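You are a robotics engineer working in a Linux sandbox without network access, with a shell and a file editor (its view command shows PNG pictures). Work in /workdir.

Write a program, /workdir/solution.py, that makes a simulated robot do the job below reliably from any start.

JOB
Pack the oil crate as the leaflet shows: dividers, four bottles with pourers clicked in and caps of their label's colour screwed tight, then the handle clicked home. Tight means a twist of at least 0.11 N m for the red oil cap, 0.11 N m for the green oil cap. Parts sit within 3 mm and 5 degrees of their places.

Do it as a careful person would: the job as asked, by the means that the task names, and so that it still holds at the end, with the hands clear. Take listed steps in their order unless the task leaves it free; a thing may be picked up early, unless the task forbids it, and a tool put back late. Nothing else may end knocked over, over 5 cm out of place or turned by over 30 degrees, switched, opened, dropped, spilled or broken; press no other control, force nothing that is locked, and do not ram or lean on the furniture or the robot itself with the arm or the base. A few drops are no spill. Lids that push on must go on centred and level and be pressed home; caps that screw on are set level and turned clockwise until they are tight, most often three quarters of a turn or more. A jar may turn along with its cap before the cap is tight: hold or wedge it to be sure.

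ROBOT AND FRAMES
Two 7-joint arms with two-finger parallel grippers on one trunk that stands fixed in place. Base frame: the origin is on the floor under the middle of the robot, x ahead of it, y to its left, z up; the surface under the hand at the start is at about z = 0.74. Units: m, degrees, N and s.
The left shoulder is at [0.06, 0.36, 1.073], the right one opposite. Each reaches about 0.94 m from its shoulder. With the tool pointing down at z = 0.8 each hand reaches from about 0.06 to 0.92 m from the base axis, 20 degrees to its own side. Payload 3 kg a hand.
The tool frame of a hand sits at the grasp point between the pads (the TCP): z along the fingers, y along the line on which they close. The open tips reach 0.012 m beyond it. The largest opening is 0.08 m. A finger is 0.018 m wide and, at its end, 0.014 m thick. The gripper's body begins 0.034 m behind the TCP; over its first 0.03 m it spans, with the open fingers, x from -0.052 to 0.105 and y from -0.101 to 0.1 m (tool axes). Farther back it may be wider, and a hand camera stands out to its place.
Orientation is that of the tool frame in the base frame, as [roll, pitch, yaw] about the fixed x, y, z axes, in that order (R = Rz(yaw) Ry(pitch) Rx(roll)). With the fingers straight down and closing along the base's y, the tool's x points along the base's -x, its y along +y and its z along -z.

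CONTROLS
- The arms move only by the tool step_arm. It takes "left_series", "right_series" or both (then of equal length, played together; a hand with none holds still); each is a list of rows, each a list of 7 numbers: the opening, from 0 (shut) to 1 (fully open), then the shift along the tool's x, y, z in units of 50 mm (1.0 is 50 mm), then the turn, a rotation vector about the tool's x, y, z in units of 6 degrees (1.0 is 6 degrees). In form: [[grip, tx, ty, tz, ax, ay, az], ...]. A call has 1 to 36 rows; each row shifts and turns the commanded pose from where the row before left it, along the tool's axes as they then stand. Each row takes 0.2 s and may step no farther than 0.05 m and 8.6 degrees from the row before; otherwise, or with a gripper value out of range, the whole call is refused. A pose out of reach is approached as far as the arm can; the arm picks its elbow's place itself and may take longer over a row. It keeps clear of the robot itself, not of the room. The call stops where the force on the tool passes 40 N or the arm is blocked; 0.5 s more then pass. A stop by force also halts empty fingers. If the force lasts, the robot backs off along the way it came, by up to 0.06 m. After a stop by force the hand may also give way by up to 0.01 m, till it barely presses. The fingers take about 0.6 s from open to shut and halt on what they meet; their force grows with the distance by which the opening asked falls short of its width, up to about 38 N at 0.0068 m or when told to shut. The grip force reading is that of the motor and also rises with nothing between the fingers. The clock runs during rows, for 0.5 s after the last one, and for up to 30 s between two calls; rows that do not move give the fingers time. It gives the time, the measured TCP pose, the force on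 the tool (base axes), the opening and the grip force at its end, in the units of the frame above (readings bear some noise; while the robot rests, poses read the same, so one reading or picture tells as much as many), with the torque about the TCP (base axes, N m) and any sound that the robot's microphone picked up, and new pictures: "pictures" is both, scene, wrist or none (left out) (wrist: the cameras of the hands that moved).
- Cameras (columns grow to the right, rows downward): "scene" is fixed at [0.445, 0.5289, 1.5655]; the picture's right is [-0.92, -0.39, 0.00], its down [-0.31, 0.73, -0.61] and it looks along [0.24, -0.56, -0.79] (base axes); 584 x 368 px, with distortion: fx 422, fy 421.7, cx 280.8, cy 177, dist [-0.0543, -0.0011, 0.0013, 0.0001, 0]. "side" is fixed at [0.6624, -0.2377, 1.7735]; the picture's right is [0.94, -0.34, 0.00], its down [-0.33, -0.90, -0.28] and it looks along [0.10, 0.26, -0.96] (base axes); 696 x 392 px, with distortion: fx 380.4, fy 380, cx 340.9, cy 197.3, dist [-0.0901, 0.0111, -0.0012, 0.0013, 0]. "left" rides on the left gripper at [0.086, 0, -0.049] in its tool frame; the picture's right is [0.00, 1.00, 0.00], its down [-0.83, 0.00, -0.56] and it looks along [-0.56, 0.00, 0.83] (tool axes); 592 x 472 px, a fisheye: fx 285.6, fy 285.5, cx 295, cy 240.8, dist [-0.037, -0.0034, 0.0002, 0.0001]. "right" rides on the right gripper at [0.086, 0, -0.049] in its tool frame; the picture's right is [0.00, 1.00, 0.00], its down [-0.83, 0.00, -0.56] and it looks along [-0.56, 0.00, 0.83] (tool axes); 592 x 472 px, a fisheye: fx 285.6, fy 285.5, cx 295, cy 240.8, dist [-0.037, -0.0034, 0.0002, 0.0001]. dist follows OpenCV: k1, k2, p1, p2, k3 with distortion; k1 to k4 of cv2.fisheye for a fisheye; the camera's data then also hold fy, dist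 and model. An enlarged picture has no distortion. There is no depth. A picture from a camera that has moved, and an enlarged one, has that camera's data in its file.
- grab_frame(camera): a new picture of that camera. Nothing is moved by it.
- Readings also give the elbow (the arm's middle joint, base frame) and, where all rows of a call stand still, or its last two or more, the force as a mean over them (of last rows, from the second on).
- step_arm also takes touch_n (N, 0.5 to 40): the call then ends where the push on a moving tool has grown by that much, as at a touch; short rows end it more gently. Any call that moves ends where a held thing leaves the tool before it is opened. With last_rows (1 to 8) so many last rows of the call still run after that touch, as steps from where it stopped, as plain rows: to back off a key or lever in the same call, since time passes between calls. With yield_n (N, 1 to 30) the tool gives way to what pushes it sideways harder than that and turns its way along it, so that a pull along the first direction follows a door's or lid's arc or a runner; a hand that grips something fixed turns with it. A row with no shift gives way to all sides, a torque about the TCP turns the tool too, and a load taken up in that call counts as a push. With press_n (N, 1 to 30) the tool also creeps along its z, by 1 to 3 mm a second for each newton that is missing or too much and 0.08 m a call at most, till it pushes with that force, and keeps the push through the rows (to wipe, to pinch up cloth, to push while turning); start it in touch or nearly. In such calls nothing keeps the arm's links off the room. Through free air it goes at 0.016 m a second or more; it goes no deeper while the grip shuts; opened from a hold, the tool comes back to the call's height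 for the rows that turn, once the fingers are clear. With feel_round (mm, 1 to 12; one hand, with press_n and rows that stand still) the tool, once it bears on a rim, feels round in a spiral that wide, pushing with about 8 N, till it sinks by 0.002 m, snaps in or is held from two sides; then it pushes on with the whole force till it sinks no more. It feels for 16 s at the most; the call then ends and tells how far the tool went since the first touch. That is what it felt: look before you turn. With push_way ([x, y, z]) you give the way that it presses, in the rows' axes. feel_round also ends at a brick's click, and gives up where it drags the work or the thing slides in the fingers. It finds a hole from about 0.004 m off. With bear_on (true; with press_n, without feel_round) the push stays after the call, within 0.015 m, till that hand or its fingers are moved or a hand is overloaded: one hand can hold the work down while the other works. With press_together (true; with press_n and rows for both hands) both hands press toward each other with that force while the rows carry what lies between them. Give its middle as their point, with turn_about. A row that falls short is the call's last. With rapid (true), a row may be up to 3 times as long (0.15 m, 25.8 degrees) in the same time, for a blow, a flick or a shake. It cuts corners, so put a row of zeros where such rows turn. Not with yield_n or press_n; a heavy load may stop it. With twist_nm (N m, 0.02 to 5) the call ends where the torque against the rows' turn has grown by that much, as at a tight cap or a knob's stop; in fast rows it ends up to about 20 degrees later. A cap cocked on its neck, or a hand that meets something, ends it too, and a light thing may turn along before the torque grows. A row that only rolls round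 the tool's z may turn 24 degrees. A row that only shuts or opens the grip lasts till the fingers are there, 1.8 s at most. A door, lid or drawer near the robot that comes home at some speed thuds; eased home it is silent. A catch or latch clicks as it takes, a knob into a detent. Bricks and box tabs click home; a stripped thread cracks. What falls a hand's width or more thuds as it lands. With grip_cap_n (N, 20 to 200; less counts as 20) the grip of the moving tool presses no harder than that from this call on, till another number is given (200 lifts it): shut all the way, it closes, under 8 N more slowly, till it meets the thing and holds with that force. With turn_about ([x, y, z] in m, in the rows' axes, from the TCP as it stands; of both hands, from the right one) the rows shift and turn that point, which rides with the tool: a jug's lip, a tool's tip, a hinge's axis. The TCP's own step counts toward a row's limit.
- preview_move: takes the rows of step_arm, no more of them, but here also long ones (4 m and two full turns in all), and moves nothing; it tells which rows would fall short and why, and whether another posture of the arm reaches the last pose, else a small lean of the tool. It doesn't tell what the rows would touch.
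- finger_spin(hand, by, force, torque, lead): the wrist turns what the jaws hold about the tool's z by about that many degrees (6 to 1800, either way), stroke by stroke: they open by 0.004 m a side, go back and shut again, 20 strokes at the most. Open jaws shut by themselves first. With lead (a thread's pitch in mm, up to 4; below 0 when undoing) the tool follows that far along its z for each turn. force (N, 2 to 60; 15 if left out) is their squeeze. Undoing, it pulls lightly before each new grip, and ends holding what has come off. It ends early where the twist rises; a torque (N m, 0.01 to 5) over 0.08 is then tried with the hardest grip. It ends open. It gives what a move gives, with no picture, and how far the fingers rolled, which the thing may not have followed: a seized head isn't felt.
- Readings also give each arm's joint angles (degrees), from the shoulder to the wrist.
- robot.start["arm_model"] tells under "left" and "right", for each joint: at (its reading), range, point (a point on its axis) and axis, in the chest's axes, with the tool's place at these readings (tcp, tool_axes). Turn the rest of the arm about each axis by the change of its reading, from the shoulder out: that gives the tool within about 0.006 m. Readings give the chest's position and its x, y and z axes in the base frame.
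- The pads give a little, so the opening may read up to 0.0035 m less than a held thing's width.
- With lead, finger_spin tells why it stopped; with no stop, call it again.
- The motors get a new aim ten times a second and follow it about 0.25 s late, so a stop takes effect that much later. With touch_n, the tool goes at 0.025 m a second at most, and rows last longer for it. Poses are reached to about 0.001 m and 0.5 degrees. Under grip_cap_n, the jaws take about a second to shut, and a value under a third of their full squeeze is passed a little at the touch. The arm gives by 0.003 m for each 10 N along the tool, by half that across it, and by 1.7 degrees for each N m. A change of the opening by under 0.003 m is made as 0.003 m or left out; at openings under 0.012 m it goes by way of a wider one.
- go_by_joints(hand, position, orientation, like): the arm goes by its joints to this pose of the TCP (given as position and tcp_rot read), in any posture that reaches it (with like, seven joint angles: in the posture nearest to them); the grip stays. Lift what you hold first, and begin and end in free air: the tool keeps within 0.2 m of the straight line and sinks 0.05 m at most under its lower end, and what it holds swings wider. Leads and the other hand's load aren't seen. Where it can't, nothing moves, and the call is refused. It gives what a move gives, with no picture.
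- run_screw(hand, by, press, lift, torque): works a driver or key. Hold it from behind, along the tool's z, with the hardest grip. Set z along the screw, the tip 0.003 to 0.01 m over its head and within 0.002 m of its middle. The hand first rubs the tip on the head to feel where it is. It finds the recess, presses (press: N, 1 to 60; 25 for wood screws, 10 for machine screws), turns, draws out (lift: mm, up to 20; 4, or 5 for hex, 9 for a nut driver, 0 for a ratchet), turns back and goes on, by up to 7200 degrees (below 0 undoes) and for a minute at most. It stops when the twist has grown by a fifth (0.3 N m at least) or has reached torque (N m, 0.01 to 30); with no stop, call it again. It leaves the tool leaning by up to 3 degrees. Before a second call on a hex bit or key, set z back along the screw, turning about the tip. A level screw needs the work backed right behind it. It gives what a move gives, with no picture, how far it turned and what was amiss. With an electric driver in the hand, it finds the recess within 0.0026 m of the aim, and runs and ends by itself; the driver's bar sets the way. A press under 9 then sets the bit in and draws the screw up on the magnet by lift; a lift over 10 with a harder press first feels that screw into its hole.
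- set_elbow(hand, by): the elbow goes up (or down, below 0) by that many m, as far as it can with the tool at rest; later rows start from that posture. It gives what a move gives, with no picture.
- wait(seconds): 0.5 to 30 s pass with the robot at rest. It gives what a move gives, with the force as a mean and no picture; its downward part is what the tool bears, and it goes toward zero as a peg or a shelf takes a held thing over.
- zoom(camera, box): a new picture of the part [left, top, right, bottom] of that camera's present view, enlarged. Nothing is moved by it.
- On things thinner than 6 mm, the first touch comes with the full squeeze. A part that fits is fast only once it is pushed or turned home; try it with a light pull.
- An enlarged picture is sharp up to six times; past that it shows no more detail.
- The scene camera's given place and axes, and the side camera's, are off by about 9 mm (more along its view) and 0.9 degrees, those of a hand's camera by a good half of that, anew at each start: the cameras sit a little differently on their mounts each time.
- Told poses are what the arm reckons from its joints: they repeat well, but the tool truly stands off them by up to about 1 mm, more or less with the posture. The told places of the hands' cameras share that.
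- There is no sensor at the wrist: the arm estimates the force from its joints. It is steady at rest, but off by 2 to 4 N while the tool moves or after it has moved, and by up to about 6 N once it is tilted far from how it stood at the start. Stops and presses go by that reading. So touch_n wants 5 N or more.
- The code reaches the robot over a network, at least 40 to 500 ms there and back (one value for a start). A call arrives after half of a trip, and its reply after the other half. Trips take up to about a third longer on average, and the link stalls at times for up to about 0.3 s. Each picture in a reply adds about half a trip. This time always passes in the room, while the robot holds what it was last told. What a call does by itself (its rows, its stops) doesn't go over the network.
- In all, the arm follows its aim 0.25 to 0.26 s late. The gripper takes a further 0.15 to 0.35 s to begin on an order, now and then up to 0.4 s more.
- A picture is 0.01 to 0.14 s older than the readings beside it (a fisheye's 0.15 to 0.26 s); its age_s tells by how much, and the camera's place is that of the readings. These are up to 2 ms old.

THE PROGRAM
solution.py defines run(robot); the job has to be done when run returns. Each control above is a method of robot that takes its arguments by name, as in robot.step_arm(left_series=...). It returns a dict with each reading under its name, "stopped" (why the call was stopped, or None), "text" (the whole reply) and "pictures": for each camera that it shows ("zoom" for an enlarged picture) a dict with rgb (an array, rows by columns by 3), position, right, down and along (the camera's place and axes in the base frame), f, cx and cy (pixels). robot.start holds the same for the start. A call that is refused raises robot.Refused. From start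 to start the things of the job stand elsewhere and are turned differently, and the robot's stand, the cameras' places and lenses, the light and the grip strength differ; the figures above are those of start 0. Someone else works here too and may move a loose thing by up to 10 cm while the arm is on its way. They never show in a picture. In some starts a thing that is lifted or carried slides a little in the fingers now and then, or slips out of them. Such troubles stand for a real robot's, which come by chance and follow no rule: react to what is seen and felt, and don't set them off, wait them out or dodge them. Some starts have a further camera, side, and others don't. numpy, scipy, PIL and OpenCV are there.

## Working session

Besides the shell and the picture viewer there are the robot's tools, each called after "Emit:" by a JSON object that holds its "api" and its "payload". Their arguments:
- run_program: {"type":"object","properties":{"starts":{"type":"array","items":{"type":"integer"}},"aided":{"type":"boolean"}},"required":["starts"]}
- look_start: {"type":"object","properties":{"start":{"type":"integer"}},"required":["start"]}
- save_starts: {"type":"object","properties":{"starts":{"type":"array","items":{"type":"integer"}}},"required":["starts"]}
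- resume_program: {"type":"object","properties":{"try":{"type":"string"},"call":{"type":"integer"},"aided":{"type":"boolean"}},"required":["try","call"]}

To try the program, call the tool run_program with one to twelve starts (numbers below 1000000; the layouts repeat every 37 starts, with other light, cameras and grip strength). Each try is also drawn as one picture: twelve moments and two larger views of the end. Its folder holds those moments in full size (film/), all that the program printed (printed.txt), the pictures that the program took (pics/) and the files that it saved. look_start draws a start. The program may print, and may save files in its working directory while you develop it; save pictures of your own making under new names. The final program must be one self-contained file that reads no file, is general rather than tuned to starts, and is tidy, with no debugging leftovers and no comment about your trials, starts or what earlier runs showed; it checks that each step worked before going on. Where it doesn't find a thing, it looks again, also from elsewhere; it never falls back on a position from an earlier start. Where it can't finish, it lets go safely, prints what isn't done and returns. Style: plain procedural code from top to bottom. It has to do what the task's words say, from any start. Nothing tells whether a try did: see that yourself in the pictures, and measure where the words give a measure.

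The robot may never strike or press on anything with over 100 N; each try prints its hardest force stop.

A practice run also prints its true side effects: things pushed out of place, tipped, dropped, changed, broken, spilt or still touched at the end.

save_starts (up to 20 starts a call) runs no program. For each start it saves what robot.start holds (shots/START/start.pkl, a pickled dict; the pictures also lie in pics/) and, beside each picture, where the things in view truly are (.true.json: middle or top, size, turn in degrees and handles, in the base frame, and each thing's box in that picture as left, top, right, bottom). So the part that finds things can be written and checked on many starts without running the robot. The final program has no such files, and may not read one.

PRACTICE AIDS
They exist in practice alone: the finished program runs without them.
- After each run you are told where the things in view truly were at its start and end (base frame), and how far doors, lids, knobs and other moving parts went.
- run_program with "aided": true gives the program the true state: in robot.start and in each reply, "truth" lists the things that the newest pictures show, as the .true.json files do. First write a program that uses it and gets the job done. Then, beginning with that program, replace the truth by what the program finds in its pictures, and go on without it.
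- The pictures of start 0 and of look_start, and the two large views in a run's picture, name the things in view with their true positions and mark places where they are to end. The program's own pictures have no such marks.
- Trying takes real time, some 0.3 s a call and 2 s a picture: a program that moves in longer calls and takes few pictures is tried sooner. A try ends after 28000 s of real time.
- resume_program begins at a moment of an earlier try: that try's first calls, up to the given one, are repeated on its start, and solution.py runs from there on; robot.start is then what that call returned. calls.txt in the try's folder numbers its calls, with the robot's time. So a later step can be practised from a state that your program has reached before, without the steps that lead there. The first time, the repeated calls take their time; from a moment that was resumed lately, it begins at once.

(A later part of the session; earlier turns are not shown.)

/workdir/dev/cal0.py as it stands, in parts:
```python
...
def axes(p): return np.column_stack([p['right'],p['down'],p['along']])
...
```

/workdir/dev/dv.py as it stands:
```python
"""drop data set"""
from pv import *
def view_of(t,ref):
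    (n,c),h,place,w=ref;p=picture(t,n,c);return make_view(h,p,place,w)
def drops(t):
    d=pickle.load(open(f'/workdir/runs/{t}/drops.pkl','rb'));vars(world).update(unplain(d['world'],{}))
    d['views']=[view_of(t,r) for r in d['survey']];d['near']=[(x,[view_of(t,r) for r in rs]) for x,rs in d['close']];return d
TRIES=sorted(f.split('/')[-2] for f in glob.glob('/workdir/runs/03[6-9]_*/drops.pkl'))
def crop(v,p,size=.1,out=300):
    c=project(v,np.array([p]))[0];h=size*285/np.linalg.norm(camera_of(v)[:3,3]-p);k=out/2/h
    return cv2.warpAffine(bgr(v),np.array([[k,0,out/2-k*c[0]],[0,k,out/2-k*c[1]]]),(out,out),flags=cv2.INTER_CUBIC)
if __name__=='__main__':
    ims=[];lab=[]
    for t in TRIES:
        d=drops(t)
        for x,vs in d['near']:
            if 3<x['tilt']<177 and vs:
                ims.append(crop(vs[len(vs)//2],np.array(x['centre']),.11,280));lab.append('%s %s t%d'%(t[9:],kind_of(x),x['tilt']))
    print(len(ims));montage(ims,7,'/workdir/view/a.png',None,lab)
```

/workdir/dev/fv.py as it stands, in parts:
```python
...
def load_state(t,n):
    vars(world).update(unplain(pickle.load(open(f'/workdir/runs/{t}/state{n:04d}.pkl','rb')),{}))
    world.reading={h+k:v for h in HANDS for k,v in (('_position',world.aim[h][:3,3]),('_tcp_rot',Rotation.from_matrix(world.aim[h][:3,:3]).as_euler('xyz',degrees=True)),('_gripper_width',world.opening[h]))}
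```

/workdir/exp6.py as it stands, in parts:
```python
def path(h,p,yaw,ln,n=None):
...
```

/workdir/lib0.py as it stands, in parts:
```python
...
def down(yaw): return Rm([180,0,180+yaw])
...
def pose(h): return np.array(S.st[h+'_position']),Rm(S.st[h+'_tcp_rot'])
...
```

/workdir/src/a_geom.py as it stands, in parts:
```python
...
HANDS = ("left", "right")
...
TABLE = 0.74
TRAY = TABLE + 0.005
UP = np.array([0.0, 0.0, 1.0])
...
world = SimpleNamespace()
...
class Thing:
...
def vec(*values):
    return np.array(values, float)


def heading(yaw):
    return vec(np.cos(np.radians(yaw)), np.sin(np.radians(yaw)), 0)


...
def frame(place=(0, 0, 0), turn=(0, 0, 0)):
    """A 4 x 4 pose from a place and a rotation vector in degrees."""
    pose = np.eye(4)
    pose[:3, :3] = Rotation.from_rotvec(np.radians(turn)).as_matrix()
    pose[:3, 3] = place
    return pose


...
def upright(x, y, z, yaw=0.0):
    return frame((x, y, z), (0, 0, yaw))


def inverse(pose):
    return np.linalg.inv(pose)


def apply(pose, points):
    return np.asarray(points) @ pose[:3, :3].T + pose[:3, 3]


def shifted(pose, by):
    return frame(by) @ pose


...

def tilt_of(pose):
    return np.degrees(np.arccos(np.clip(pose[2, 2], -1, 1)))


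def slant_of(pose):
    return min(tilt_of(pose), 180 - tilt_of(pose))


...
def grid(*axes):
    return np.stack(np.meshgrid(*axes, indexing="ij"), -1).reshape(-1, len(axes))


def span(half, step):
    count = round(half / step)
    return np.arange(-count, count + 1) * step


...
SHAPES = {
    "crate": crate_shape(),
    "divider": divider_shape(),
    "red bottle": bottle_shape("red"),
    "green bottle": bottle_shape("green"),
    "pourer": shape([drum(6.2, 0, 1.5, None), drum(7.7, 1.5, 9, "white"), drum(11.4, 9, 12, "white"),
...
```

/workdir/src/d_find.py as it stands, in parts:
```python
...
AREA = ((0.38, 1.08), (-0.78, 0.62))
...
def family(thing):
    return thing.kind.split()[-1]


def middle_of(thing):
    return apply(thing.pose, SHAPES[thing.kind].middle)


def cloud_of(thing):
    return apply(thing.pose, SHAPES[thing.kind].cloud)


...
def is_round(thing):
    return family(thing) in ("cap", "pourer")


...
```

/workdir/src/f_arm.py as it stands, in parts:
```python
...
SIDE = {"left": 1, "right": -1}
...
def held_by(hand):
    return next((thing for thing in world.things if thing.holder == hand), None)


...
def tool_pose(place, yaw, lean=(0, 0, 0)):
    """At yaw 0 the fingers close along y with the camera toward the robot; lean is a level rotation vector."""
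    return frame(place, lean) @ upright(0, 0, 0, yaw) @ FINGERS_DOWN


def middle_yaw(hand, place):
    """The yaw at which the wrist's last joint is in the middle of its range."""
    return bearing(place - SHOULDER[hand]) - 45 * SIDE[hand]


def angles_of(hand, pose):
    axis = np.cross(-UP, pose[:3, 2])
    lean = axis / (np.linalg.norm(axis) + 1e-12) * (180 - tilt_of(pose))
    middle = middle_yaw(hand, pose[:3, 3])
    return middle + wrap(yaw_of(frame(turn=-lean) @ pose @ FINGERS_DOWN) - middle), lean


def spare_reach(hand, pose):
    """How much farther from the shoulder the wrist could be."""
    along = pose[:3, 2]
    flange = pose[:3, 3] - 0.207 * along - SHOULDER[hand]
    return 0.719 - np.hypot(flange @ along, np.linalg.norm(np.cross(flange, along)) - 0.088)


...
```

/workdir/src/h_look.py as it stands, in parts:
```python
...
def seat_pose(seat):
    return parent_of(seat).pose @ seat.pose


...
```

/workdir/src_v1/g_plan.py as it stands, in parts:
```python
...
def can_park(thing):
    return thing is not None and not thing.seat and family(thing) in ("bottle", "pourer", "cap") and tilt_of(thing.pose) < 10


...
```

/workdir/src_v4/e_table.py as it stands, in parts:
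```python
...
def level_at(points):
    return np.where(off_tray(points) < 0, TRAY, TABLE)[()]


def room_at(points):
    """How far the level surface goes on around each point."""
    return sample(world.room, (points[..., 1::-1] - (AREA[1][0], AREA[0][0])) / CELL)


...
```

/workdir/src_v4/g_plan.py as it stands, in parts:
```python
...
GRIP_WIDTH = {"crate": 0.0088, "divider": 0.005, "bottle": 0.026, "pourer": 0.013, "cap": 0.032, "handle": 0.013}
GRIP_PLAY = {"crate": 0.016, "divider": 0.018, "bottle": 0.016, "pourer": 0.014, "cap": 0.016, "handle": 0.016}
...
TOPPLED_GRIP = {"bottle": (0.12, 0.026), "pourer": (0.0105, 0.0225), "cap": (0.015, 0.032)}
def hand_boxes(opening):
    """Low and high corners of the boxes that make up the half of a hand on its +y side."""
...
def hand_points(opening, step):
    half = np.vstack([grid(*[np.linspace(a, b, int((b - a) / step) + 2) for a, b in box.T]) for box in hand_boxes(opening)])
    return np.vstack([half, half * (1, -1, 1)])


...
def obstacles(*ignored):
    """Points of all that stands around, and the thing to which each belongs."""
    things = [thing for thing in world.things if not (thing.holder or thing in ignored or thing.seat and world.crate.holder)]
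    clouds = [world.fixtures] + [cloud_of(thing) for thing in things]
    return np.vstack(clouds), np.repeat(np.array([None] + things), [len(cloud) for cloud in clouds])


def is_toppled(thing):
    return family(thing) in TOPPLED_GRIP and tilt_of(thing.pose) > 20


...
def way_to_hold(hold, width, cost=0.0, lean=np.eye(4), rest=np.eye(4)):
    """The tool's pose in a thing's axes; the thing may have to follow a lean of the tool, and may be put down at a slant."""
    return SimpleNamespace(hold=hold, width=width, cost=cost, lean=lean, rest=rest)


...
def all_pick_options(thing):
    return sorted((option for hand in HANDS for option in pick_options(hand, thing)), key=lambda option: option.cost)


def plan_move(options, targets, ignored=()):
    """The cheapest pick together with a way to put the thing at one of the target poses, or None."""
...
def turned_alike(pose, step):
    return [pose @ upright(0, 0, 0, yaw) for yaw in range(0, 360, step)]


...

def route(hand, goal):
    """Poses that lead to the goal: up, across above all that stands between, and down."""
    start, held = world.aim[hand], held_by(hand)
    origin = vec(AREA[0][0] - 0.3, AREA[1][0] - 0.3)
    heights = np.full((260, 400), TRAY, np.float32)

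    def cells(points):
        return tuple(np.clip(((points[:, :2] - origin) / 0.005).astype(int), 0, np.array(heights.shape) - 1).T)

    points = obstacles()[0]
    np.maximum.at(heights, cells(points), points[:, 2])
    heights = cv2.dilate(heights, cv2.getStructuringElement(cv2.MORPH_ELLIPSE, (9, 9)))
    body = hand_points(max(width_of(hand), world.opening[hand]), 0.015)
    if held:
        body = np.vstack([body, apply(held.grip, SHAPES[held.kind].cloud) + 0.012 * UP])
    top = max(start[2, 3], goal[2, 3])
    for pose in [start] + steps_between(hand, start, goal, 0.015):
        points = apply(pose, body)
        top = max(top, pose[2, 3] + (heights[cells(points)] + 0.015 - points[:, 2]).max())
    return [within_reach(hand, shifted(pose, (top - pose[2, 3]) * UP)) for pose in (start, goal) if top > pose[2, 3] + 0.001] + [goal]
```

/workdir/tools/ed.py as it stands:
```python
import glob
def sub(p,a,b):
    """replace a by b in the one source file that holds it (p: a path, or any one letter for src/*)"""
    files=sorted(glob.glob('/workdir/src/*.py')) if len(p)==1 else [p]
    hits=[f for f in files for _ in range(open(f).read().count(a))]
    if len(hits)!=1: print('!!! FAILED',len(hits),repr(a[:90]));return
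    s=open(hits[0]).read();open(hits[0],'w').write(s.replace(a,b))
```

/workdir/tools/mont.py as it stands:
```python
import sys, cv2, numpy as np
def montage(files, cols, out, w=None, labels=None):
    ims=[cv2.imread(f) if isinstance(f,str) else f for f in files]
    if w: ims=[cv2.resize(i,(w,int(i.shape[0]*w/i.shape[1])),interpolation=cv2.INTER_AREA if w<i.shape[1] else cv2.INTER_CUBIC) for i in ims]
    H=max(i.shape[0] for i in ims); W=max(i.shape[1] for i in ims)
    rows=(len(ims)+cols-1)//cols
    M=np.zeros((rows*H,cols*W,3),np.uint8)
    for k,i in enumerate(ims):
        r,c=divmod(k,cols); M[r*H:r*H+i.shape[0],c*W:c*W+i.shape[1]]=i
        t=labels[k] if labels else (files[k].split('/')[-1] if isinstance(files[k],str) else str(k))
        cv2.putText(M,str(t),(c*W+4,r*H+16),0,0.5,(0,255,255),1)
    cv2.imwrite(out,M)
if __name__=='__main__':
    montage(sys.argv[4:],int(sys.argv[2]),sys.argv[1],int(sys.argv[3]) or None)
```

```bash
cd /workdir; cp -r src src_v5; PYTHONPATH=tools python - <<'EOF'
from ed import sub
sub('g', '''TOPPLED_GRIP = {"bottle": (0.12, 0.026), "pourer": (0.0105, 0.0225), "cap": (0.015, 0.032)}
''', '''TOPPLED_GRIP = {"pourer": (0.0105, 0.0225), "cap": (0.015, 0.032)}

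STEEPEST_LEAN = 55
''')
sub('g', '''def is_toppled(thing):
    return family(thing) in TOPPLED_GRIP and tilt_of(thing.pose) > 20


def can_park(thing):
    return thing is not None and not thing.seat and family(thing) in TOPPLED_GRIP


def rate(''', '''def is_toppled(thing):
    """Tells of a small part whether it lies; one hand can stand it up."""
    return is_round(thing) and tilt_of(thing.pose) > 20


def has_fallen(thing):
    """Tells of a big part whether it lies; it takes both hands to bring it upright."""
    return not is_round(thing) and slant_of(thing.pose) > 20


def can_park(thing):
    if thing is None or thing.seat:
        return False
    return family(thing) in ("bottle", "pourer", "cap") or thing.kind == "divider" and any(map(has_fallen, world.things))


def gaps_to_hand(local, opening):
    """Distances from the hand of points that are given in the tool's axes."""
    boxes, local = hand_boxes(opening)[:, :, None], np.c_[local[:, 0], abs(local[:, 1]), local[:, 2]]
    return np.linalg.norm(np.maximum(boxes[:, 0] - local, local - boxes[:, 1]).clip(0), axis=2).min(0)


def off_middle(hand, tool):
    return abs(angles_of(hand, tool)[0] - middle_yaw(hand, tool[:3, 3]))


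def rate(''')
sub('g', '''    place = tool[:3, 3]
    yaw, _ = angles_of(hand, tool)
    spare, off_middle = spare_reach(hand, tool), abs(yaw - middle_yaw(hand, place))
    if spare < 0.004 or off_middle > 150 or SIDE[hand] * place[1] < -0.25:
        return np.inf, set()
''', '''    spare, twist = spare_reach(hand, tool), off_middle(hand, tool)
    if spare < 0.004 or twist > 150 or SIDE[hand] * tool[1, 3] < -0.25 or tilt_of(tool) < 180 - STEEPEST_LEAN:
        return np.inf, set()
''')
sub('g', '''    local[:, 1] = abs(local[:, 1])
    near = (abs(local[:, :2]).max(1) < 0.13) & (local[:, 2] < 0.03)
    boxes, local = hand_boxes(opening)[:, :, None], local[near]
    gaps = np.linalg.norm(np.maximum(boxes[:, 0] - local, local - boxes[:, 1]).clip(0), axis=2).min(0)
''', '''    near = (abs(local[:, :2]).max(1) < 0.13) & (local[:, 2] < 0.03)
    gaps = gaps_to_hand(local[near], opening)
''')
sub('g', '0.4 * (off_middle / 150) ** 2', '0.4 * (twist / 150) ** 2')
sub('g', '''def holds(thing):
    width = GRIP_WIDTH[family(thing)]
''', '''def pinches(thing):
    """Holds across the width of a big part that lies, which leave its top free for the other hand."""
    if family(thing) == "divider":
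        sites = [(frame((along, 0, 0.028), (side, 0, 0)), 0.056) for side, along in grid((90, -90), span(0.042, 0.014))]
        beyonds, pitches, rolls = (0.006, 0.0105, 0.012), span(15, 15), span(18, 3)
    elif family(thing) == "bottle":
        sites = [(upright(0, 0, 0.05 + along, side) @ frame(turn=(0, 90, 0)), 0.046) for side, along in grid(range(0, 360, 90), span(0.03, 0.015))]
        beyonds, pitches, rolls = (0, 0.006, 0.012), span(45, 15), [0]
    else:
        sites = [(frame((leg, 0, 0.08 + along), (side, 0, 0)) @ upright(0, 0, 0, 90), 0.0055)
                 for leg, side, along in grid((-0.06325, 0.06325), (90, -90), span(0.03, 0.015))]
        beyonds, pitches, rolls = (0, 0.005, 0.009), span(15, 15), [0]
    ways = []
    for (site, width), beyond, pitch, roll in product(sites, beyonds, pitches, rolls):
        turned = site @ frame(turn=(roll, pitch, 0))
        if tilt_of(thing.pose @ turned) < (5 + 0.5 * abs(pitch) if roll else STEEPEST_LEAN):
            sunk, across = width * np.sin(np.radians(abs(roll))) / 2, width * np.cos(np.radians(roll))
            cost = 150 * beyond + 0.04 * abs(pitch) + 0.1 * abs(roll)
            ways += [way_to_hold(turned @ tool_pose((0, 0, beyond - sunk), yaw), across, cost) for yaw in (0, 180)]
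    return ways


def holds(thing):
    width = GRIP_WIDTH[family(thing)]
''')
sub('g', '''        top = frame((0, 0, 0.047)) if tilt_of(thing.pose) < 90 else frame((0, 0, 0.009), (180, 0, 0))
        ways = [way_to_hold(top @ tool_pose((along, 0, 0), yaw), width, 60 * abs(along) + 0.3 * abs(roll),
                            frame((0, 0, 0.041), (roll, 0, 0)) @ frame((0, 0, -0.041)))
                for along, yaw, roll in grid((0, -0.016, 0.016, -0.028, 0.028), (0, 180), span(14, 2))]
        return [way for way in ways if tilt_of(thing.pose @ way.hold @ way.lean) > 173]
''', '''        ways = []
        for edge, along, yaw in grid((0, 180), (0, -0.016, 0.016, -0.028, 0.028), (0, 180)):
            hold = frame((0, 0, 0.028), (edge, 0, 0)) @ tool_pose((along, 0, 0.019), yaw)
            sway = np.degrees(np.arcsin((thing.pose @ hold)[2, 1]))
            roll = 0 if has_fallen(thing) else np.sign(sway) * max(0, abs(sway) - 6)
            lean = frame((0, 0, 0.041), (roll, 0, 0)) @ frame((0, 0, -0.041))
            ways.append(way_to_hold(hold, width, 60 * abs(along) + 0.3 * abs(roll), lean))
        return ways
''')
sub('g', '''def pick_options(hand, thing):
    """The ways in which this hand can take the thing, cheapest first."""
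    around, options = obstacles(thing), []
    for way in sorted(holds(thing), key=lambda way: way.cost):
''', '''def reachable(hand, thing, ways):
    """Those of the ways that are open to this hand where the thing rests, cheapest first."""
    around, options = obstacles(thing), []
    for way in sorted(ways, key=lambda way: way.cost):
''')
sub('g', '''hand=hand, thing=thing, pick=pick, blockers=blockers))
    return sorted(options, key=lambda option: option.cost)[:4 if is_round(thing) else 30]
''', '''hand=hand, thing=thing, pick=pick,
                                           blockers=blockers, passing=None))
    return sorted(options, key=lambda option: option.cost)


def hands_clear(pinch, way, play):
    """Tells whether both hands can hold one thing in these ways, and whether each can draw back from there."""
    points = hand_points(way.width + play, 0.012)
    between = inverse(pinch.hold) @ way.hold
    apart_by = [frame((0, 0, back)) @ between for back in (0, 0.03, 0.06)] + [between @ frame((0, 0, -back)) for back in (0.03, 0.06)]
    return all(gaps_to_hand(apply(pose, points), pinch.width + play).min() > 0.01 for pose in apart_by)


def meeting_pose(holds_of):
    """The pose at which both hands hold a thing at ease, each leaning in from its own side; or None."""
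    left, right = [holds_of[hand] for hand in HANDS]
    turn = Rotation.align_vectors([-UP, (0, -1, 0)], [left[:3, 2] + right[:3, 2], left[:3, 2] - right[:3, 2]])[0]
    vee = frame(turn=turn.as_rotvec(degrees=True)) @ frame(-(left[:3, 3] + right[:3, 3]) / 2)
    poses = [upright(min(tray[0, 3] for tray in world.trays) - 0.06, 0, 1.02, yaw) @ vee for yaw in sorted(span(40, 20), key=abs)]
    return next((pose for pose in poses if all(off_middle(hand, pose @ hold) < 110 and spare_reach(hand, pose @ hold) > 0.02
                                                and tilt_of(pose @ hold) > 130 for hand, hold in holds_of.items())), None)


def passed_on(hand, thing):
    """The ways in which this hand can get a fallen thing from the other one, which pinches it as it lies."""
    giver, options = OTHER[hand], []
    first_steps = reachable(giver, thing, pinches(thing))[:40]
    for way in [way for way in holds(thing) if way.cost < 2]:
        for pinch in first_steps:
            meeting = meeting_pose({giver: pinch.hold, hand: way.hold})
            if meeting is not None and hands_clear(pinch, way, GRIP_PLAY[family(thing)]):
                options.append(SimpleNamespace(**{**vars(pinch), **vars(way), "hand": hand, "cost": 4 + pinch.cost + way.cost, "passing": pinch},
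                                               meeting=meeting))
                break
    return options


def pick_options(hand, thing):
    """The ways in which this hand can come to hold the thing, cheapest first."""
    options = reachable(hand, thing, holds(thing))[:4 if is_round(thing) else 30]
    return sorted(options + (passed_on(hand, thing) if has_fallen(thing) else []), key=lambda option: option.cost)
''')
sub('f', '''SIDE = {"left": 1, "right": -1}
''', '''SIDE = {"left": 1, "right": -1}
OTHER = {"left": "right", "right": "left"}
''')
EOF
cat dev/base.py | head -30; cat dev/pv.py | head -30; cat build.py
```

```text
import sys,pickle,time,glob
sys.path.insert(0,'/workdir/tools')
from mont import montage
for f in sorted(glob.glob('/workdir/src/[a-z]_*.py')): exec(compile(open(f).read(),f,'exec'))
np.set_printoptions(linewidth=200,suppress=True,precision=3)
SS=[0,1,2,3,4,6,7,8,9,10,11,12]
_mv=make_view
def make_view(h,p,*a):
    v=_mv(h,p,*a);v.rgb=p['rgb'];return v
def kind_of(t):
    n=t['name']
    if 'divider' in n: return 'divider'
    return {'oil gift crate':'crate','sesame oil bottle':'red bottle','perilla oil bottle':'green bottle','oil pourer':'pourer','red oil cap':'red cap','green oil cap':'green cap','crate handle':'handle'}[n]
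def true_things(T):
    out={}
    for t in T:
        k=kind_of(t);out[k,tuple(t['centre'])]=SimpleNamespace(kind=k,pose=upright(*t['centre'][:2],t['foot_top_z'][0],t['yaw']),tilt=t['tilt'],packed=False,centre=np.array(t['centre']),state='loose',holder=None)
        if k=='divider' and t['tilt']>170: o=out[k,tuple(t['centre'])];o.pose=o.pose@resting(k,(180,0,0))
    return list(out.values())
def survey_set(s):
    d=pickle.load(open(f'/workdir/runs/014_start{s}/survey.pkl','rb'))
    return [make_view(v[0],v[1],v[2],.08) for v in d['views']],true_things(d['truth'][-16:] if 0 else d['truth']),d
def bgr(v,g=.8): return (255*(v.rgb[...,::-1]/255.)**g).astype(np.uint8).copy()
def dots(im,uv,col=(255,0,255),r=14):
    for u in uv:
        if abs(u).max()<2000: cv2.circle(im,(int(u[0]*16),int(u[1]*16)),r,col,-1,cv2.LINE_AA,4)
    return im
def quick_setup(s,views):
    MS=pickle.load(open('/workdir/dev/ms.pkl','rb'));world.mount={};world.wood={}
    G=grid(np.arange(.58,.9,.01),np.arange(-.5,.45,.01),[.74])
"""views from the pictures of a try, and a fresh offline survey"""
from fv import *
def pic_view(t,name,hand=None,width=.08):
    b=f'/workdir/runs/{t}/pics/{name}';p=json.load(open(b+'.json'));p['rgb']=cv2.imread(b+'.png')[...,::-1].copy()
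    axes=np.column_stack([p['right'],p['down'],p['along']]);R=axes@NOMINAL_MOUNT[:3,:3].T
    return make_view(hand or name.split('_')[1],p,np.array(p['position'])-R@NOMINAL_MOUNT[:3,3],width)
def fresh():
    begin(SimpleNamespace(start={h+k:v for h in HANDS for k,v in (('_position',HOME[h]),('_tcp_rot',[180,0,180]),('_gripper_width',.08))}))
def names(t): return sorted(f.split('/')[-1][:-4] for f in glob.glob(f'/workdir/runs/{t}/pics/*.png') if not f.split('/')[-1].startswith('000'))
def first_survey(t):
    fresh();views=[pic_view(t,n) for n in names(t)[:10]]
    calibrate(views);m=take_stock(views);world.stands=[(x.pose.copy(),*STANDS[x.kind]) for x in world.things if x.kind in STANDS];map_table(views);return views
"""build.py [dev] [stop=N] [resume=TRY:CALL] [relook] [extra files...]: concatenates src/*.py (and dev files) into solution.py"""
import glob,sys,base64
text=''.join(open(f).read() for f in sorted(glob.glob('/workdir/src/[a-z]_*.py')))
for a in sys.argv[1:]:
    if a.startswith('stop='): text+='\nSTOP_STAGE=%s\n'%a[5:]
    if a=='relook': text+='\nRELOOK=True\n'
    if a.startswith('resume='):
        t,n=a[7:].split(':');text+='\nRESUME=(%d,%r)\n'%(int(n),base64.b64encode(open('/workdir/runs/%s/state%04d.pkl'%(t,int(n)),'rb').read()))
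if 'dev' in sys.argv: text+='\n\n'+open('/workdir/dev/hook.py').read()
for f in sys.argv[1:]:
    if f.endswith('.py'): text+='\n\n'+open(f).read()
open('/workdir/solution.py','w').write(text)
compile(text,'solution.py','exec');print(len(text.split('\n')),'lines')
```

```bash
cd /workdir; PYTHONPATH=tools python - <<'EOF'
from ed import sub
sub('g', '''        for edge, along, yaw in grid((0, 180), (0, -0.016, 0.016, -0.028, 0.028), (0, 180)):
''', '''        edges = (0, 180) if has_fallen(thing) else [180 * (tilt_of(thing.pose) > 90)]
        for edge, along, yaw in grid(edges, (0, -0.016, 0.016, -0.028, 0.028), (0, 180)):
''')
EOF
grep -n "def load_state" -A8 dev/*.py | head -20
cat > dev/t30.py <<'EOF'
"""planning statistics for fallen parts"""
from dv import *
for t in (sys.argv[1:] or TRIES):
    load_state(t,9999);world.failed_picks=[]
    for th in world.things:
        if has_fallen(th):
            t0=time.time();o=all_pick_options(th)
            seats=[s for s in world.seats if s.kind==th.kind]
            ps=[plan_move(o,turned_alike(seat_pose(s),180),[x for x in world.things if x is not th and x.seat]) for s in seats]
            n=[len(reachable(h,th,pinches(th))) for h in HANDS]
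            print(t[4:],th.kind,middle_of(th).round(3),'slant %.0f'%slant_of(th.pose),'xz %.0f'%np.degrees(np.arcsin(abs(th.pose[2,0]))),'low %.0f'%(1e3*(cloud_of(th)[:,2].min()-.74)),'pinches',n,'opts',len(o),[p and (p.hand[0],'P' if p.passing else 'D',round(p.cost,1),[b.kind for b in p.blockers]) for p in ps],'%.1fs'%(time.time()-t0),flush=True)
EOF
cd dev; python t30.py
```

```text
dev/fv.py:43:def load_state(t,n):
dev/fv.py-44-    vars(world).update(unplain(pickle.load(open(f'/workdir/runs/{t}/state{n:04d}.pkl','rb')),{}))
dev/fv.py-45-    world.reading={h+k:v for h in HANDS for k,v in (('_position',world.aim[h][:3,3]),('_tcp_rot',Rotation.from_matrix(world.aim[h][:3,:3]).as_euler('xyz',degrees=True)),('_gripper_width',world.opening[h]))}
start13 red bottle [0.735 0.255 0.768] slant 90 xz 0 low 5 pinches [119, 0] opts 20 [('r', 'P', np.float64(5.1), []), ('r', 'P', np.float64(5.1), [])] 1.1s
start13 green bottle [0.636 0.134 0.774] slant 90 xz 44 low 5 pinches [0, 0] opts 0 [None, None] 0.3s
start13 divider [0.627 0.011 0.743] slant 90 xz 1 low 0 pinches [0, 0] opts 0 [None, None] 0.6s
start13 divider [0.769 0.155 0.754] slant 85 xz 0 low 9 pinches [0, 0] opts 0 [None, None] 0.8s
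start14 red bottle [0.822 0.346 0.769] slant 90 xz 88 low 5 pinches [107, 0] opts 21 [None, ('r', 'P', np.float64(5.7), [])] 1.0s
start14 divider [0.813 0.221 0.769] slant 40 xz 0 low 5 pinches [0, 0] opts 0 [None, None] 0.2s
start15 green bottle [0.58  0.012 0.769] slant 80 xz 5 low 0 pinches [75, 38] opts 20 [('r', 'P', np.float64(4.9), []), ('r', 'P', np.float64(4.9), [])] 1.8s
start15 divider [0.672 0.176 0.757] slant 80 xz 5 low 5 pinches [206, 21] opts 0 [None, None] 3.9s
start16 red bottle [ 0.683 -0.207  0.77 ] slant 77 xz 77 low 0 pinches [2, 94] opts 21 [None, None] 0.8s
start16 divider [0.784 0.159 0.759] slant 90 xz 0 low 16 pinches [72, 0] opts 0 [None, None] 2.7s
start16 divider [0.782 0.031 0.754] slant 86 xz 5 low 5 pinches [54, 10] opts 0 [None, None] 3.2s
start20 green bottle [0.637 0.118 0.808] slant 29 xz 8 low 0 pinches [81, 0] opts 46 [('r', 'D', np.float64(0.1), []), ('r', 'D', np.float64(0.1), [])] 1.9s
start3 green bottle [ 0.658 -0.1    0.763] slant 90 xz 90 low 0 pinches [0, 0] opts 0 [None, None] 0.8s
start3 handle [ 0.669 -0.118  0.791] slant 58 xz 0 low 0 pinches [24, 100] opts 36 [('l', 'P', np.float64(5.0), [])] 1.0s
start3 divider [ 0.565 -0.047  0.751] slant 82 xz 5 low 0 pinches [0, 0] opts 0 [None, None] 1.7s
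start4 green bottle [0.652 0.251 0.791] slant 73 xz 42 low 5 pinches [58, 0] opts 9 [('r', 'P', np.float64(8.7), ['red bottle']), ('r', 'P', np.float64(8.7), ['red bottle'])] 1.6s
start4 green bottle [ 0.617 -0.028  0.807] slant 29 xz 29 low 0 pinches [24, 24] opts 40 [('l', 'D', np.float64(0.0), []), ('l', 'D', np.float64(0.0), [])] 2.2s
start4 divider [0.71  0.208 0.748] slant 89 xz 1 low 5 pinches [0, 0] opts 0 [None, None] 0.5s
start5 divider [0.662 0.263 0.769] slant 35 xz 0 low 5 pinches [0, 0] opts 12 [('l', 'D', np.float64(7.4), ['red bottle', 'green cap']), None] 0.2s
start7 handle [ 0.769 -0.542  0.802] slant 87 xz 53 low 0 pinches [0, 0] opts 0 [None] 0.1s
```

```bash
cd /workdir/dev; cat > t31.py <<'EOF'
from dv import *
load_state('036_start15',9999);world.failed_picks=[]
th=[t for t in world.things if t.kind=='divider' and has_fallen(t)][0]
P=reachable('left',th,pinches(th))
print([(p.hold[:3,3]*1e3).round().tolist() for p in P[:40]])
for along in (-.042,-.028,-.05):
  for yaw in (0,180):
   for b in (.006,.0105):
    p=way_to_hold(frame((along,0,.028),(90,0,0))@tool_pose((0,0,b),yaw),.056)
    out=[]
    for w in holds(th)[:10]:
        points=hand_points(w.width+.018,.012);between=inverse(p.hold)@w.hold
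        A=[frame((0, 0, back)) @ between for back in (0, 0.03, 0.06)] + [between @ frame((0, 0, -back)) for back in (0.03, 0.06)]
        out.append((round(w.hold[0,3]*1e3),round(1e3*min(gaps_to_hand(apply(a,points),.074).min() for a in A)),meeting_pose({'left':p.hold,'right':w.hold}) is not None))
    print(along,yaw,b,out)
EOF
python t31.py; python - <<'EOF'
import sys;sys.path.insert(0,'/workdir/dev')
from dv import *
ims=[];lab=[]
for t in TRIES:
    d=drops(t)
    for x,vs in d['near']:
        if 15<x['tilt']<165 and vs and 'divider' in x['name']:
            ims.append(crop(vs[len(vs)//2],np.array(x['centre']),.15,330));lab.append('%s t%d'%(t[9:],x['tilt']))
print(len(ims));montage(ims,5,'/workdir/view/a.png',None,lab)
EOF
```

```text
[[42.0, -12.0, 28.0], [28.0, -10.0, 28.0], [28.0, -12.0, 28.0], [3.0, -10.0, 28.0], [42.0, -6.0, 29.0], [3.0, -12.0, 28.0], [17.0, -12.0, 28.0], [42.0, -8.0, 29.0], [42.0, -12.0, 28.0], [-14.0, -10.0, 28.0], [0.0, -10.0, 28.0], [-14.0, -12.0, 28.0], [-14.0, -10.0, 28.0], [0.0, -12.0, 28.0], [0.0, -10.0, 28.0], [-14.0, -12.0, 28.0], [14.0, -12.0, 28.0], [28.0, -10.0, 28.0], [-11.0, -10.0, 28.0], [0.0, -12.0, 28.0], [28.0, -12.0, 28.0], [-11.0, -12.0, 28.0], [-3.0, -10.0, 28.0], [-11.0, -10.0, 28.0], [-25.0, -10.0, 28.0], [39.0, -12.0, 28.0], [-3.0, -12.0, 28.0], [-17.0, -10.0, 28.0], [-11.0, -12.0, 28.0], [-3.0, -10.0, 28.0], [-25.0, -12.0, 28.0], [-25.0, -10.0, 28.0], [25.0, -12.0, 28.0], [11.0, -12.0, 28.0], [-3.0, -12.0, 28.0], [39.0, -12.0, 28.0], [-17.0, -12.0, 28.0], [-17.0, -10.0, 28.0], [3.0, -10.0, 28.0], [-25.0, -12.0, 28.0]]
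-0.042 0 0.006 [(0, 0, True), (0, 0, True), (-16, 0, True), (-16, 0, True), (16, 0, True), (16, 0, True), (-28, 0, True), (-28, 0, True), (28, 0, True), (28, 5, True)]
-0.042 0 0.0105 [(0, 0, True), (0, 0, True), (-16, 0, True), (-16, 0, True), (16, 1, True), (16, 1, True), (-28, 0, True), (-28, 0, True), (28, 1, True), (28, 5, True)]
-0.042 180 0.006 [(0, 0, True), (0, 0, True), (-16, 0, True), (-16, 0, True), (16, 0, True), (16, 0, True), (-28, 0, True), (-28, 0, True), (28, 0, True), (28, 5, True)]
-0.042 180 0.0105 [(0, 0, True), (0, 0, True), (-16, 0, True), (-16, 0, True), (16, 1, True), (16, 1, True), (-28, 0, True), (-28, 0, True), (28, 1, True), (28, 5, True)]
-0.028 0 0.006 [(0, 0, True), (0, 0, True), (-16, 0, True), (-16, 0, True), (16, 0, True), (16, 0, True), (-28, 0, True), (-28, 0, True), (28, 0, True), (28, 0, True)]
-0.028 0 0.0105 [(0, 0, True), (0, 0, True), (-16, 0, True), (-16, 0, True), (16, 0, True), (16, 0, True), (-28, 0, True), (-28, 0, True), (28, 1, True), (28, 1, True)]
-0.028 180 0.006 [(0, 0, True), (0, 0, True), (-16, 0, True), (-16, 0, True), (16, 0, True), (16, 0, True), (-28, 0, True), (-28, 0, True), (28, 0, True), (28, 0, True)]
-0.028 180 0.0105 [(0, 0, True), (0, 0, True), (-16, 0, True), (-16, 0, True), (16, 0, True), (16, 0, True), (-28, 0, True), (-28, 0, True), (28, 1, True), (28, 1, True)]
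-0.05 0 0.006 [(0, 0, True), (0, 0, True), (-16, 0, True), (-16, 0, True), (16, 0, True), (16, 1, True), (-28, 0, True), (-28, 0, True), (28, 0, True), (28, 8, True)]
-0.05 0 0.0105 [(0, 0, True), (0, 0, True), (-16, 0, True), (-16, 0, True), (16, 1, True), (16, 2, True), (-28, 0, True), (-28, 0, True), (28, 1, True), (28, 13, True)]
-0.05 180 0.006 [(0, 0, True), (0, 0, True), (-16, 0, True), (-16, 0, True), (16, 0, True), (16, 1, True), (-28, 0, True), (-28, 0, True), (28, 0, True), (28, 8, True)]
-0.05 180 0.0105 [(0, 0, True), (0, 0, True), (-16, 0, True), (-16, 0, True), (16, 1, True), (16, 2, True), (-28, 0, True), (-28, 0, True), (28, 1, True), (28, 12, True)]
10
```

View /workdir/view/a.png

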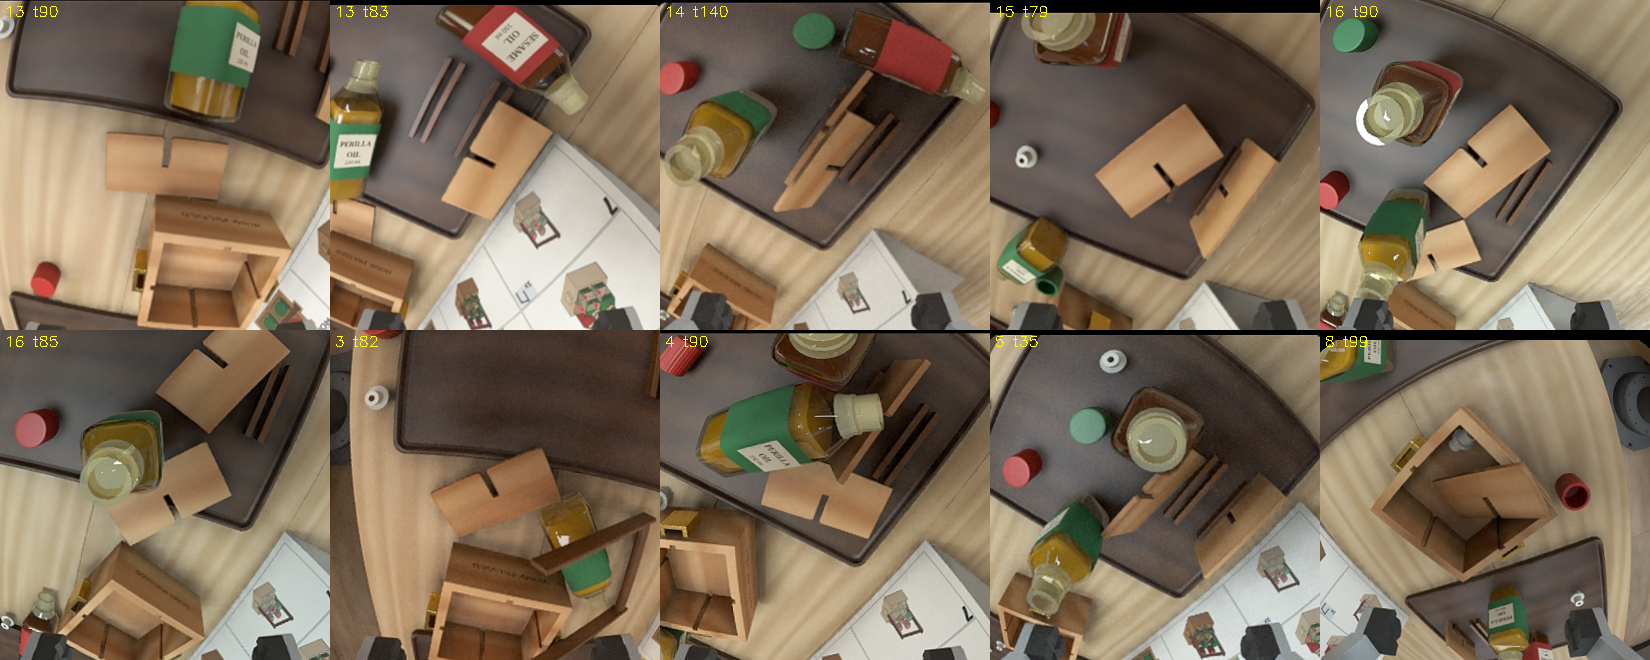

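```bash
cd /workdir; PYTHONPATH=tools python - <<'EOF'
from ed import sub
sub('a', '''def tilt_of(pose):''', '''def turn_between(first, second):
    """The shortest turn from one direction to another, as a rotation vector."""
    axis = np.cross(first, second)
    return axis / (np.linalg.norm(axis) + 1e-12) * np.degrees(np.arccos(np.clip(first @ second, -1, 1)))


def tilt_of(pose):''')
sub('f', '''    axis = np.cross(-UP, pose[:3, 2])
    lean = axis / (np.linalg.norm(axis) + 1e-12) * (180 - tilt_of(pose))
    middle = middle_yaw(hand, pose[:3, 3])
''', '''    lean, middle = turn_between(-UP, pose[:3, 2]), middle_yaw(hand, pose[:3, 3])
''')
sub('g', '''    if thing is None or thing.seat:
        return False
    return family(thing) in ("bottle", "pourer", "cap") or thing.kind == "divider" and any(map(has_fallen, world.things))
''', '''    return thing is not None and not thing.seat and family(thing) in ("bottle", "pourer", "cap")
''')
sub('g', '''for side, along in grid((90, -90), span(0.042, 0.014))]''', '''for side, along in grid((90, -90), (-0.046, 0.046))]''')
sub('g', '''        sites = [(upright(0, 0, 0.05 + along, side) @ frame(turn=(0, 90, 0)), 0.046) for side, along in grid(range(0, 360, 90), span(0.03, 0.015))]
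''', '''        sites = [(upright(0, 0, 0.05 + along, side) @ frame(turn=(0, 90, 0)), 0.058 if side % 90 else 0.046)
                 for side, along in grid(range(0, 360, 45), span(0.03, 0.015))]
''')
sub('g', '''        if tilt_of(thing.pose @ turned) < (5 + 0.5 * abs(pitch) if roll else STEEPEST_LEAN):
''', '''        if abs((thing.pose @ turned)[2, 1]) < (0.08 if roll else 0.4) and tilt_of(thing.pose @ turned) < STEEPEST_LEAN:
''')
sub('g', '''pinch.width + play).min() > 0.01 for''', '''pinch.width + play).min() > 0.007 for''')
sub('g', '''def route(hand, goal):
    """Poses that lead to the goal: up, across above all that stands between, and down."""
    start, held = world.aim[hand], held_by(hand)
    origin = vec(AREA[0][0] - 0.3, AREA[1][0] - 0.3)
    heights = np.full((260, 400), TRAY, np.float32)

    def cells(points):
        return tuple(np.clip(((points[:, :2] - origin) / 0.005).astype(int), 0, np.array(heights.shape) - 1).T)

    points = obstacles()[0]
    np.maximum.at(heights, cells(points), points[:, 2])
    heights = cv2.dilate(heights, cv2.getStructuringElement(cv2.MORPH_ELLIPSE, (9, 9)))
    body''', '''def skyline(points, spread):
    """A function that tells how far given points lie below the highest of these points within the spread."""
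    origin = vec(AREA[0][0] - 0.3, AREA[1][0] - 0.3)
    heights = np.full((260, 400), TRAY, np.float32)

    def cells(places):
        return tuple(np.clip(((places[:, :2] - origin) / 0.005).astype(int), 0, np.array(heights.shape) - 1).T)

    np.maximum.at(heights, cells(points), points[:, 2])
    heights = cv2.dilate(heights, cv2.getStructuringElement(cv2.MORPH_ELLIPSE, (2 * round(spread / 0.005) + 1,) * 2))
    return lambda places: heights[cells(places)] - places[:, 2]


def route(hand, goal):
    """Poses that lead to the goal: up, across above all that stands between, and down."""
    start, held, depth_of = world.aim[hand], held_by(hand), skyline(obstacles()[0], 0.02)
    body''')
sub('g', '''        points = apply(pose, body)
        top = max(top, pose[2, 3] + (heights[cells(points)] + 0.015 - points[:, 2]).max())
''', '''        top = max(top, pose[2, 3] + 0.015 + depth_of(apply(pose, body)).max())
''')
s=open('src/g_plan.py').read()
s+='''

def lying_flat(thing):
    """The pose of a fallen part once it has sunk flat on the table."""
    sides = [thing.pose[:3, :3] @ heading(side) for side in range(90, 450, 90 if family(thing) == "bottle" else 180)]
    middle = middle_of(thing)
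    pose = frame(middle, turn_between(max(sides, key=lambda side: side[2]), UP)) @ shifted(thing.pose, -middle)
    return shifted(pose, (TABLE - apply(pose, SHAPES[thing.kind].cloud)[:, 2].min()) * UP)


def slides(thing):
    """Straight ways along which a fallen part can slide to where it can be pinched, each with its cost and blockers."""
    points, owners = around = obstacles(thing)
    loose = np.array([can_park(owner) for owner in owners])
    depth_of, cloud, flat = skyline(points[~loose], 0.005), cloud_of(thing), Thing(thing.kind, lying_flat(thing))
    ways = [way for way in pinches(flat) if tilt_of(flat.pose @ way.hold) > 179][::3]
    for direction, length in grid(range(0, 360, 20), np.arange(0.02, 0.17, 0.02)):
        way = length * heading(direction)
        way[2] = level_at(middle_of(flat) + way) - TABLE
        swept = [cloud + part * way * (1, 1, 0) for part in np.linspace(0, 1, 12)]
        snags = [(depth_of(places) > 0.006).sum() for places in swept]
        if max(snags) <= snags[0] + 2 and not snags[-1] and room_at(cloud_of(flat) + way).min() > 0.003:
            cost, blockers = min((rate(hand, shifted(flat.pose @ pinch.hold, way), pinch.width + GRIP_PLAY[family(thing)], around)
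                                  for hand in HANDS for pinch in ways), key=lambda rating: rating[0])
            if cost < np.inf:
                met = set(owners[loose][cKDTree(np.vstack(swept)[:, :2]).query(points[loose, :2])[0] < 0.01])
                yield SimpleNamespace(way=way, swept=np.vstack(swept), blockers=blockers | met, cost=cost + 15 * length + 3 * len(met - blockers))


def plan_slide(thing):
    """The cheapest way to slide a fallen part to open ground under shut fingers, or None."""
    around, best, middle = obstacles(thing), None, middle_of(thing)
    spots = middle + 0.6 * (cloud_of(thing)[::23] - middle)
    spots[:, 2] += skyline(cloud_of(thing), 0.01)(spots) + 0.012
    for slide in sorted(slides(thing), key=lambda slide: slide.cost)[:6]:
        sunk = (cloud_of(Thing(thing.kind, lying_flat(thing)))[:, 2].max() + slide.way[2] + 0.012) * UP
        for hand, spot, yaw in product(HANDS, spots, range(0, 360, 30)):
            cost, blockers = slide.cost + 30 * np.linalg.norm((spot - middle)[:2]), set(slide.blockers)
            tools = [tool_pose(place, yaw) for place in np.linspace(spot, (spot + slide.way) * (1, 1, 0) + sunk, 4)]
            for tool in tools:
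                if cost < (best.cost if best else np.inf):
                    more, in_the_way = rate(hand, tool, 0, around)
                    cost, blockers = cost + (more - 3 * len(in_the_way & blockers)), blockers | in_the_way
            if cost < (best.cost if best else np.inf):
                best = SimpleNamespace(**{**vars(slide), "cost": cost, "blockers": blockers}, hand=hand, thing=thing, width=0,
                                       pick=tools[0], put=tools[-1])
    return best
'''
open('src/g_plan.py','w').write(s)
EOF
cd dev; cat >> t30.py <<'EOF'
            if not any(ps):
                t0=time.time();p=plan_slide(th)
                print('      slide',p and (p.hand,(p.way*1e3).round(),'yaw %.0f'%angles_of(p.hand,p.pick)[0],round(p.cost,1),[b.kind for b in p.blockers]),'%.1fs'%(time.time()-t0),flush=True)
EOF
sed -i 's/round(p.cost,1),\[b.kind for b in p.blockers\]) for p in ps/round(float(p.cost),1),[b.kind for b in p.blockers]) for p in ps/' t30.py; python t30.py
```

```text
start13 red bottle [0.735 0.255 0.768] slant 90 xz 0 low 5 pinches [119, 0] opts 20 [('r', 'P', 5.1, []), ('r', 'P', 5.1, [])] 1.1s
start13 green bottle [0.636 0.134 0.774] slant 90 xz 44 low 5 pinches [89, 45] opts 20 [('l', 'P', 4.2, []), None] 1.9s
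start13 divider [0.627 0.011 0.743] slant 90 xz 1 low 0 pinches [0, 0] opts 0 [None, None] 0.2s
      slide ('left', array([-140.,    0.,    0.]), 'yaw -90', np.float64(4.3), []) 2.7s
start13 divider [0.769 0.155 0.754] slant 85 xz 0 low 9 pinches [0, 0] opts 0 [None, None] 0.4s
      slide None 0.1s
start14 red bottle [0.822 0.346 0.769] slant 90 xz 88 low 5 pinches [41, 0] opts 21 [None, ('r', 'P', 5.7, [])] 1.0s
start14 divider [0.813 0.221 0.769] slant 40 xz 0 low 5 pinches [0, 0] opts 0 [None, None] 0.1s
      slide None 0.1s
start15 green bottle [0.58  0.012 0.769] slant 80 xz 5 low 0 pinches [72, 38] opts 20 [('r', 'P', 4.9, []), ('r', 'P', 4.9, [])] 1.9s
start15 divider [0.672 0.176 0.757] slant 80 xz 5 low 5 pinches [8, 4] opts 4 [('r', 'P', 8.1, []), ('r', 'P', 8.3, [])] 1.0s
start16 red bottle [ 0.683 -0.207  0.77 ] slant 77 xz 77 low 0 pinches [2, 94] opts 21 [None, None] 0.9s
      slide ('right', array([-7., 39.,  0.]), 'yaw 60', np.float64(1.7), []) 1.2s
start16 divider [0.784 0.159 0.759] slant 90 xz 0 low 16 pinches [68, 0] opts 4 [('r', 'P', 11.8, ['green bottle']), ('r', 'P', 11.7, ['green bottle'])] 2.0s
start16 divider [0.782 0.031 0.754] slant 86 xz 5 low 5 pinches [2, 0] opts 0 [None, None] 0.4s
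      slide None 0.1s
start20 green bottle [0.637 0.118 0.808] slant 29 xz 8 low 0 pinches [115, 32] opts 50 [('r', 'D', 0.1, []), ('r', 'D', 0.1, [])] 2.7s
start3 green bottle [ 0.658 -0.1    0.763] slant 90 xz 90 low 0 pinches [0, 0] opts 0 [None, None] 0.8s
      slide None 0.2s
start3 handle [ 0.669 -0.118  0.791] slant 58 xz 0 low 0 pinches [24, 100] opts 36 [('l', 'P', 5.0, [])] 1.1s
start3 divider [ 0.565 -0.047  0.751] slant 82 xz 5 low 0 pinches [0, 0] opts 0 [None, None] 0.5s
      slide ('left', array([ 21., 118.,   5.]), 'yaw -60', np.float64(16.4), ['green bottle', 'red bottle']) 1.4s
start4 green bottle [0.652 0.251 0.791] slant 73 xz 42 low 5 pinches [102, 32] opts 40 [('r', 'P', 5.0, []), ('r', 'P', 5.0, [])] 1.6s
start4 green bottle [ 0.617 -0.028  0.807] slant 29 xz 29 low 0 pinches [79, 50] opts 41 [('l', 'D', 0.0, []), ('l', 'D', 0.0, [])] 3.9s
start4 divider [0.71  0.208 0.748] slant 89 xz 1 low 5 pinches [0, 0] opts 0 [None, None] 0.2s
      slide None 0.1s
start5 divider [0.662 0.263 0.769] slant 35 xz 0 low 5 pinches [0, 0] opts 12 [('l', 'D', 7.4, ['red bottle', 'green cap']), None] 0.1s
start7 handle [ 0.769 -0.542  0.802] slant 87 xz 53 low 0 pinches [0, 0] opts 0 [None] 0.0s
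      slide None 0.1s
```

```bash
cd /workdir/dev; cat > t32.py <<'EOF'
from dv import *
def top(th,lab,extra=None,R=.17,N=420):
    im=np.full((N,N,3),255,np.uint8);m=middle_of(th)
    def px(p): return (np.c_[-(p[:,1]-m[1]),-(p[:,0]-m[0])]/R*N/2+N/2).astype(int)
    g=m+grid(span(R,.004),span(R,.004),[0])
    for u in px(g[room_at(g)<=0.001]): cv2.circle(im,tuple(map(int,u)),2,(225,225,225),-1)
    P,O=obstacles(th)
    for u,o,p in zip(px(P),O,P): cv2.circle(im,tuple(map(int,u)),2,(0,0,0) if o is None else (0,160,0) if can_park(o) else (0,0,220),-1)
    c=cloud_of(th)
    for u,p in zip(px(c),c): cv2.circle(im,tuple(map(int,u)),2,(255,int(min(255,(p[2]-.74)*8000)),0),-1)
    if extra is not None:
        for u in px(extra): cv2.circle(im,tuple(map(int,u)),1,(255,0,255),-1)
    return im
if __name__=='__main__':
  ims=[];lab=[]
  for t in ['036_start13','036_start14','036_start16','036_start4','036_start15','036_start5']:
    load_state(t,9999);world.failed_picks=[]
    for th in world.things:
        if has_fallen(th) and th.kind=='divider': ims.append(top(th,t));lab.append(t[4:])
  montage(ims,4,'/workdir/view/a.png',None,lab)
EOF
python t32.py
```

```text
(no output)
```

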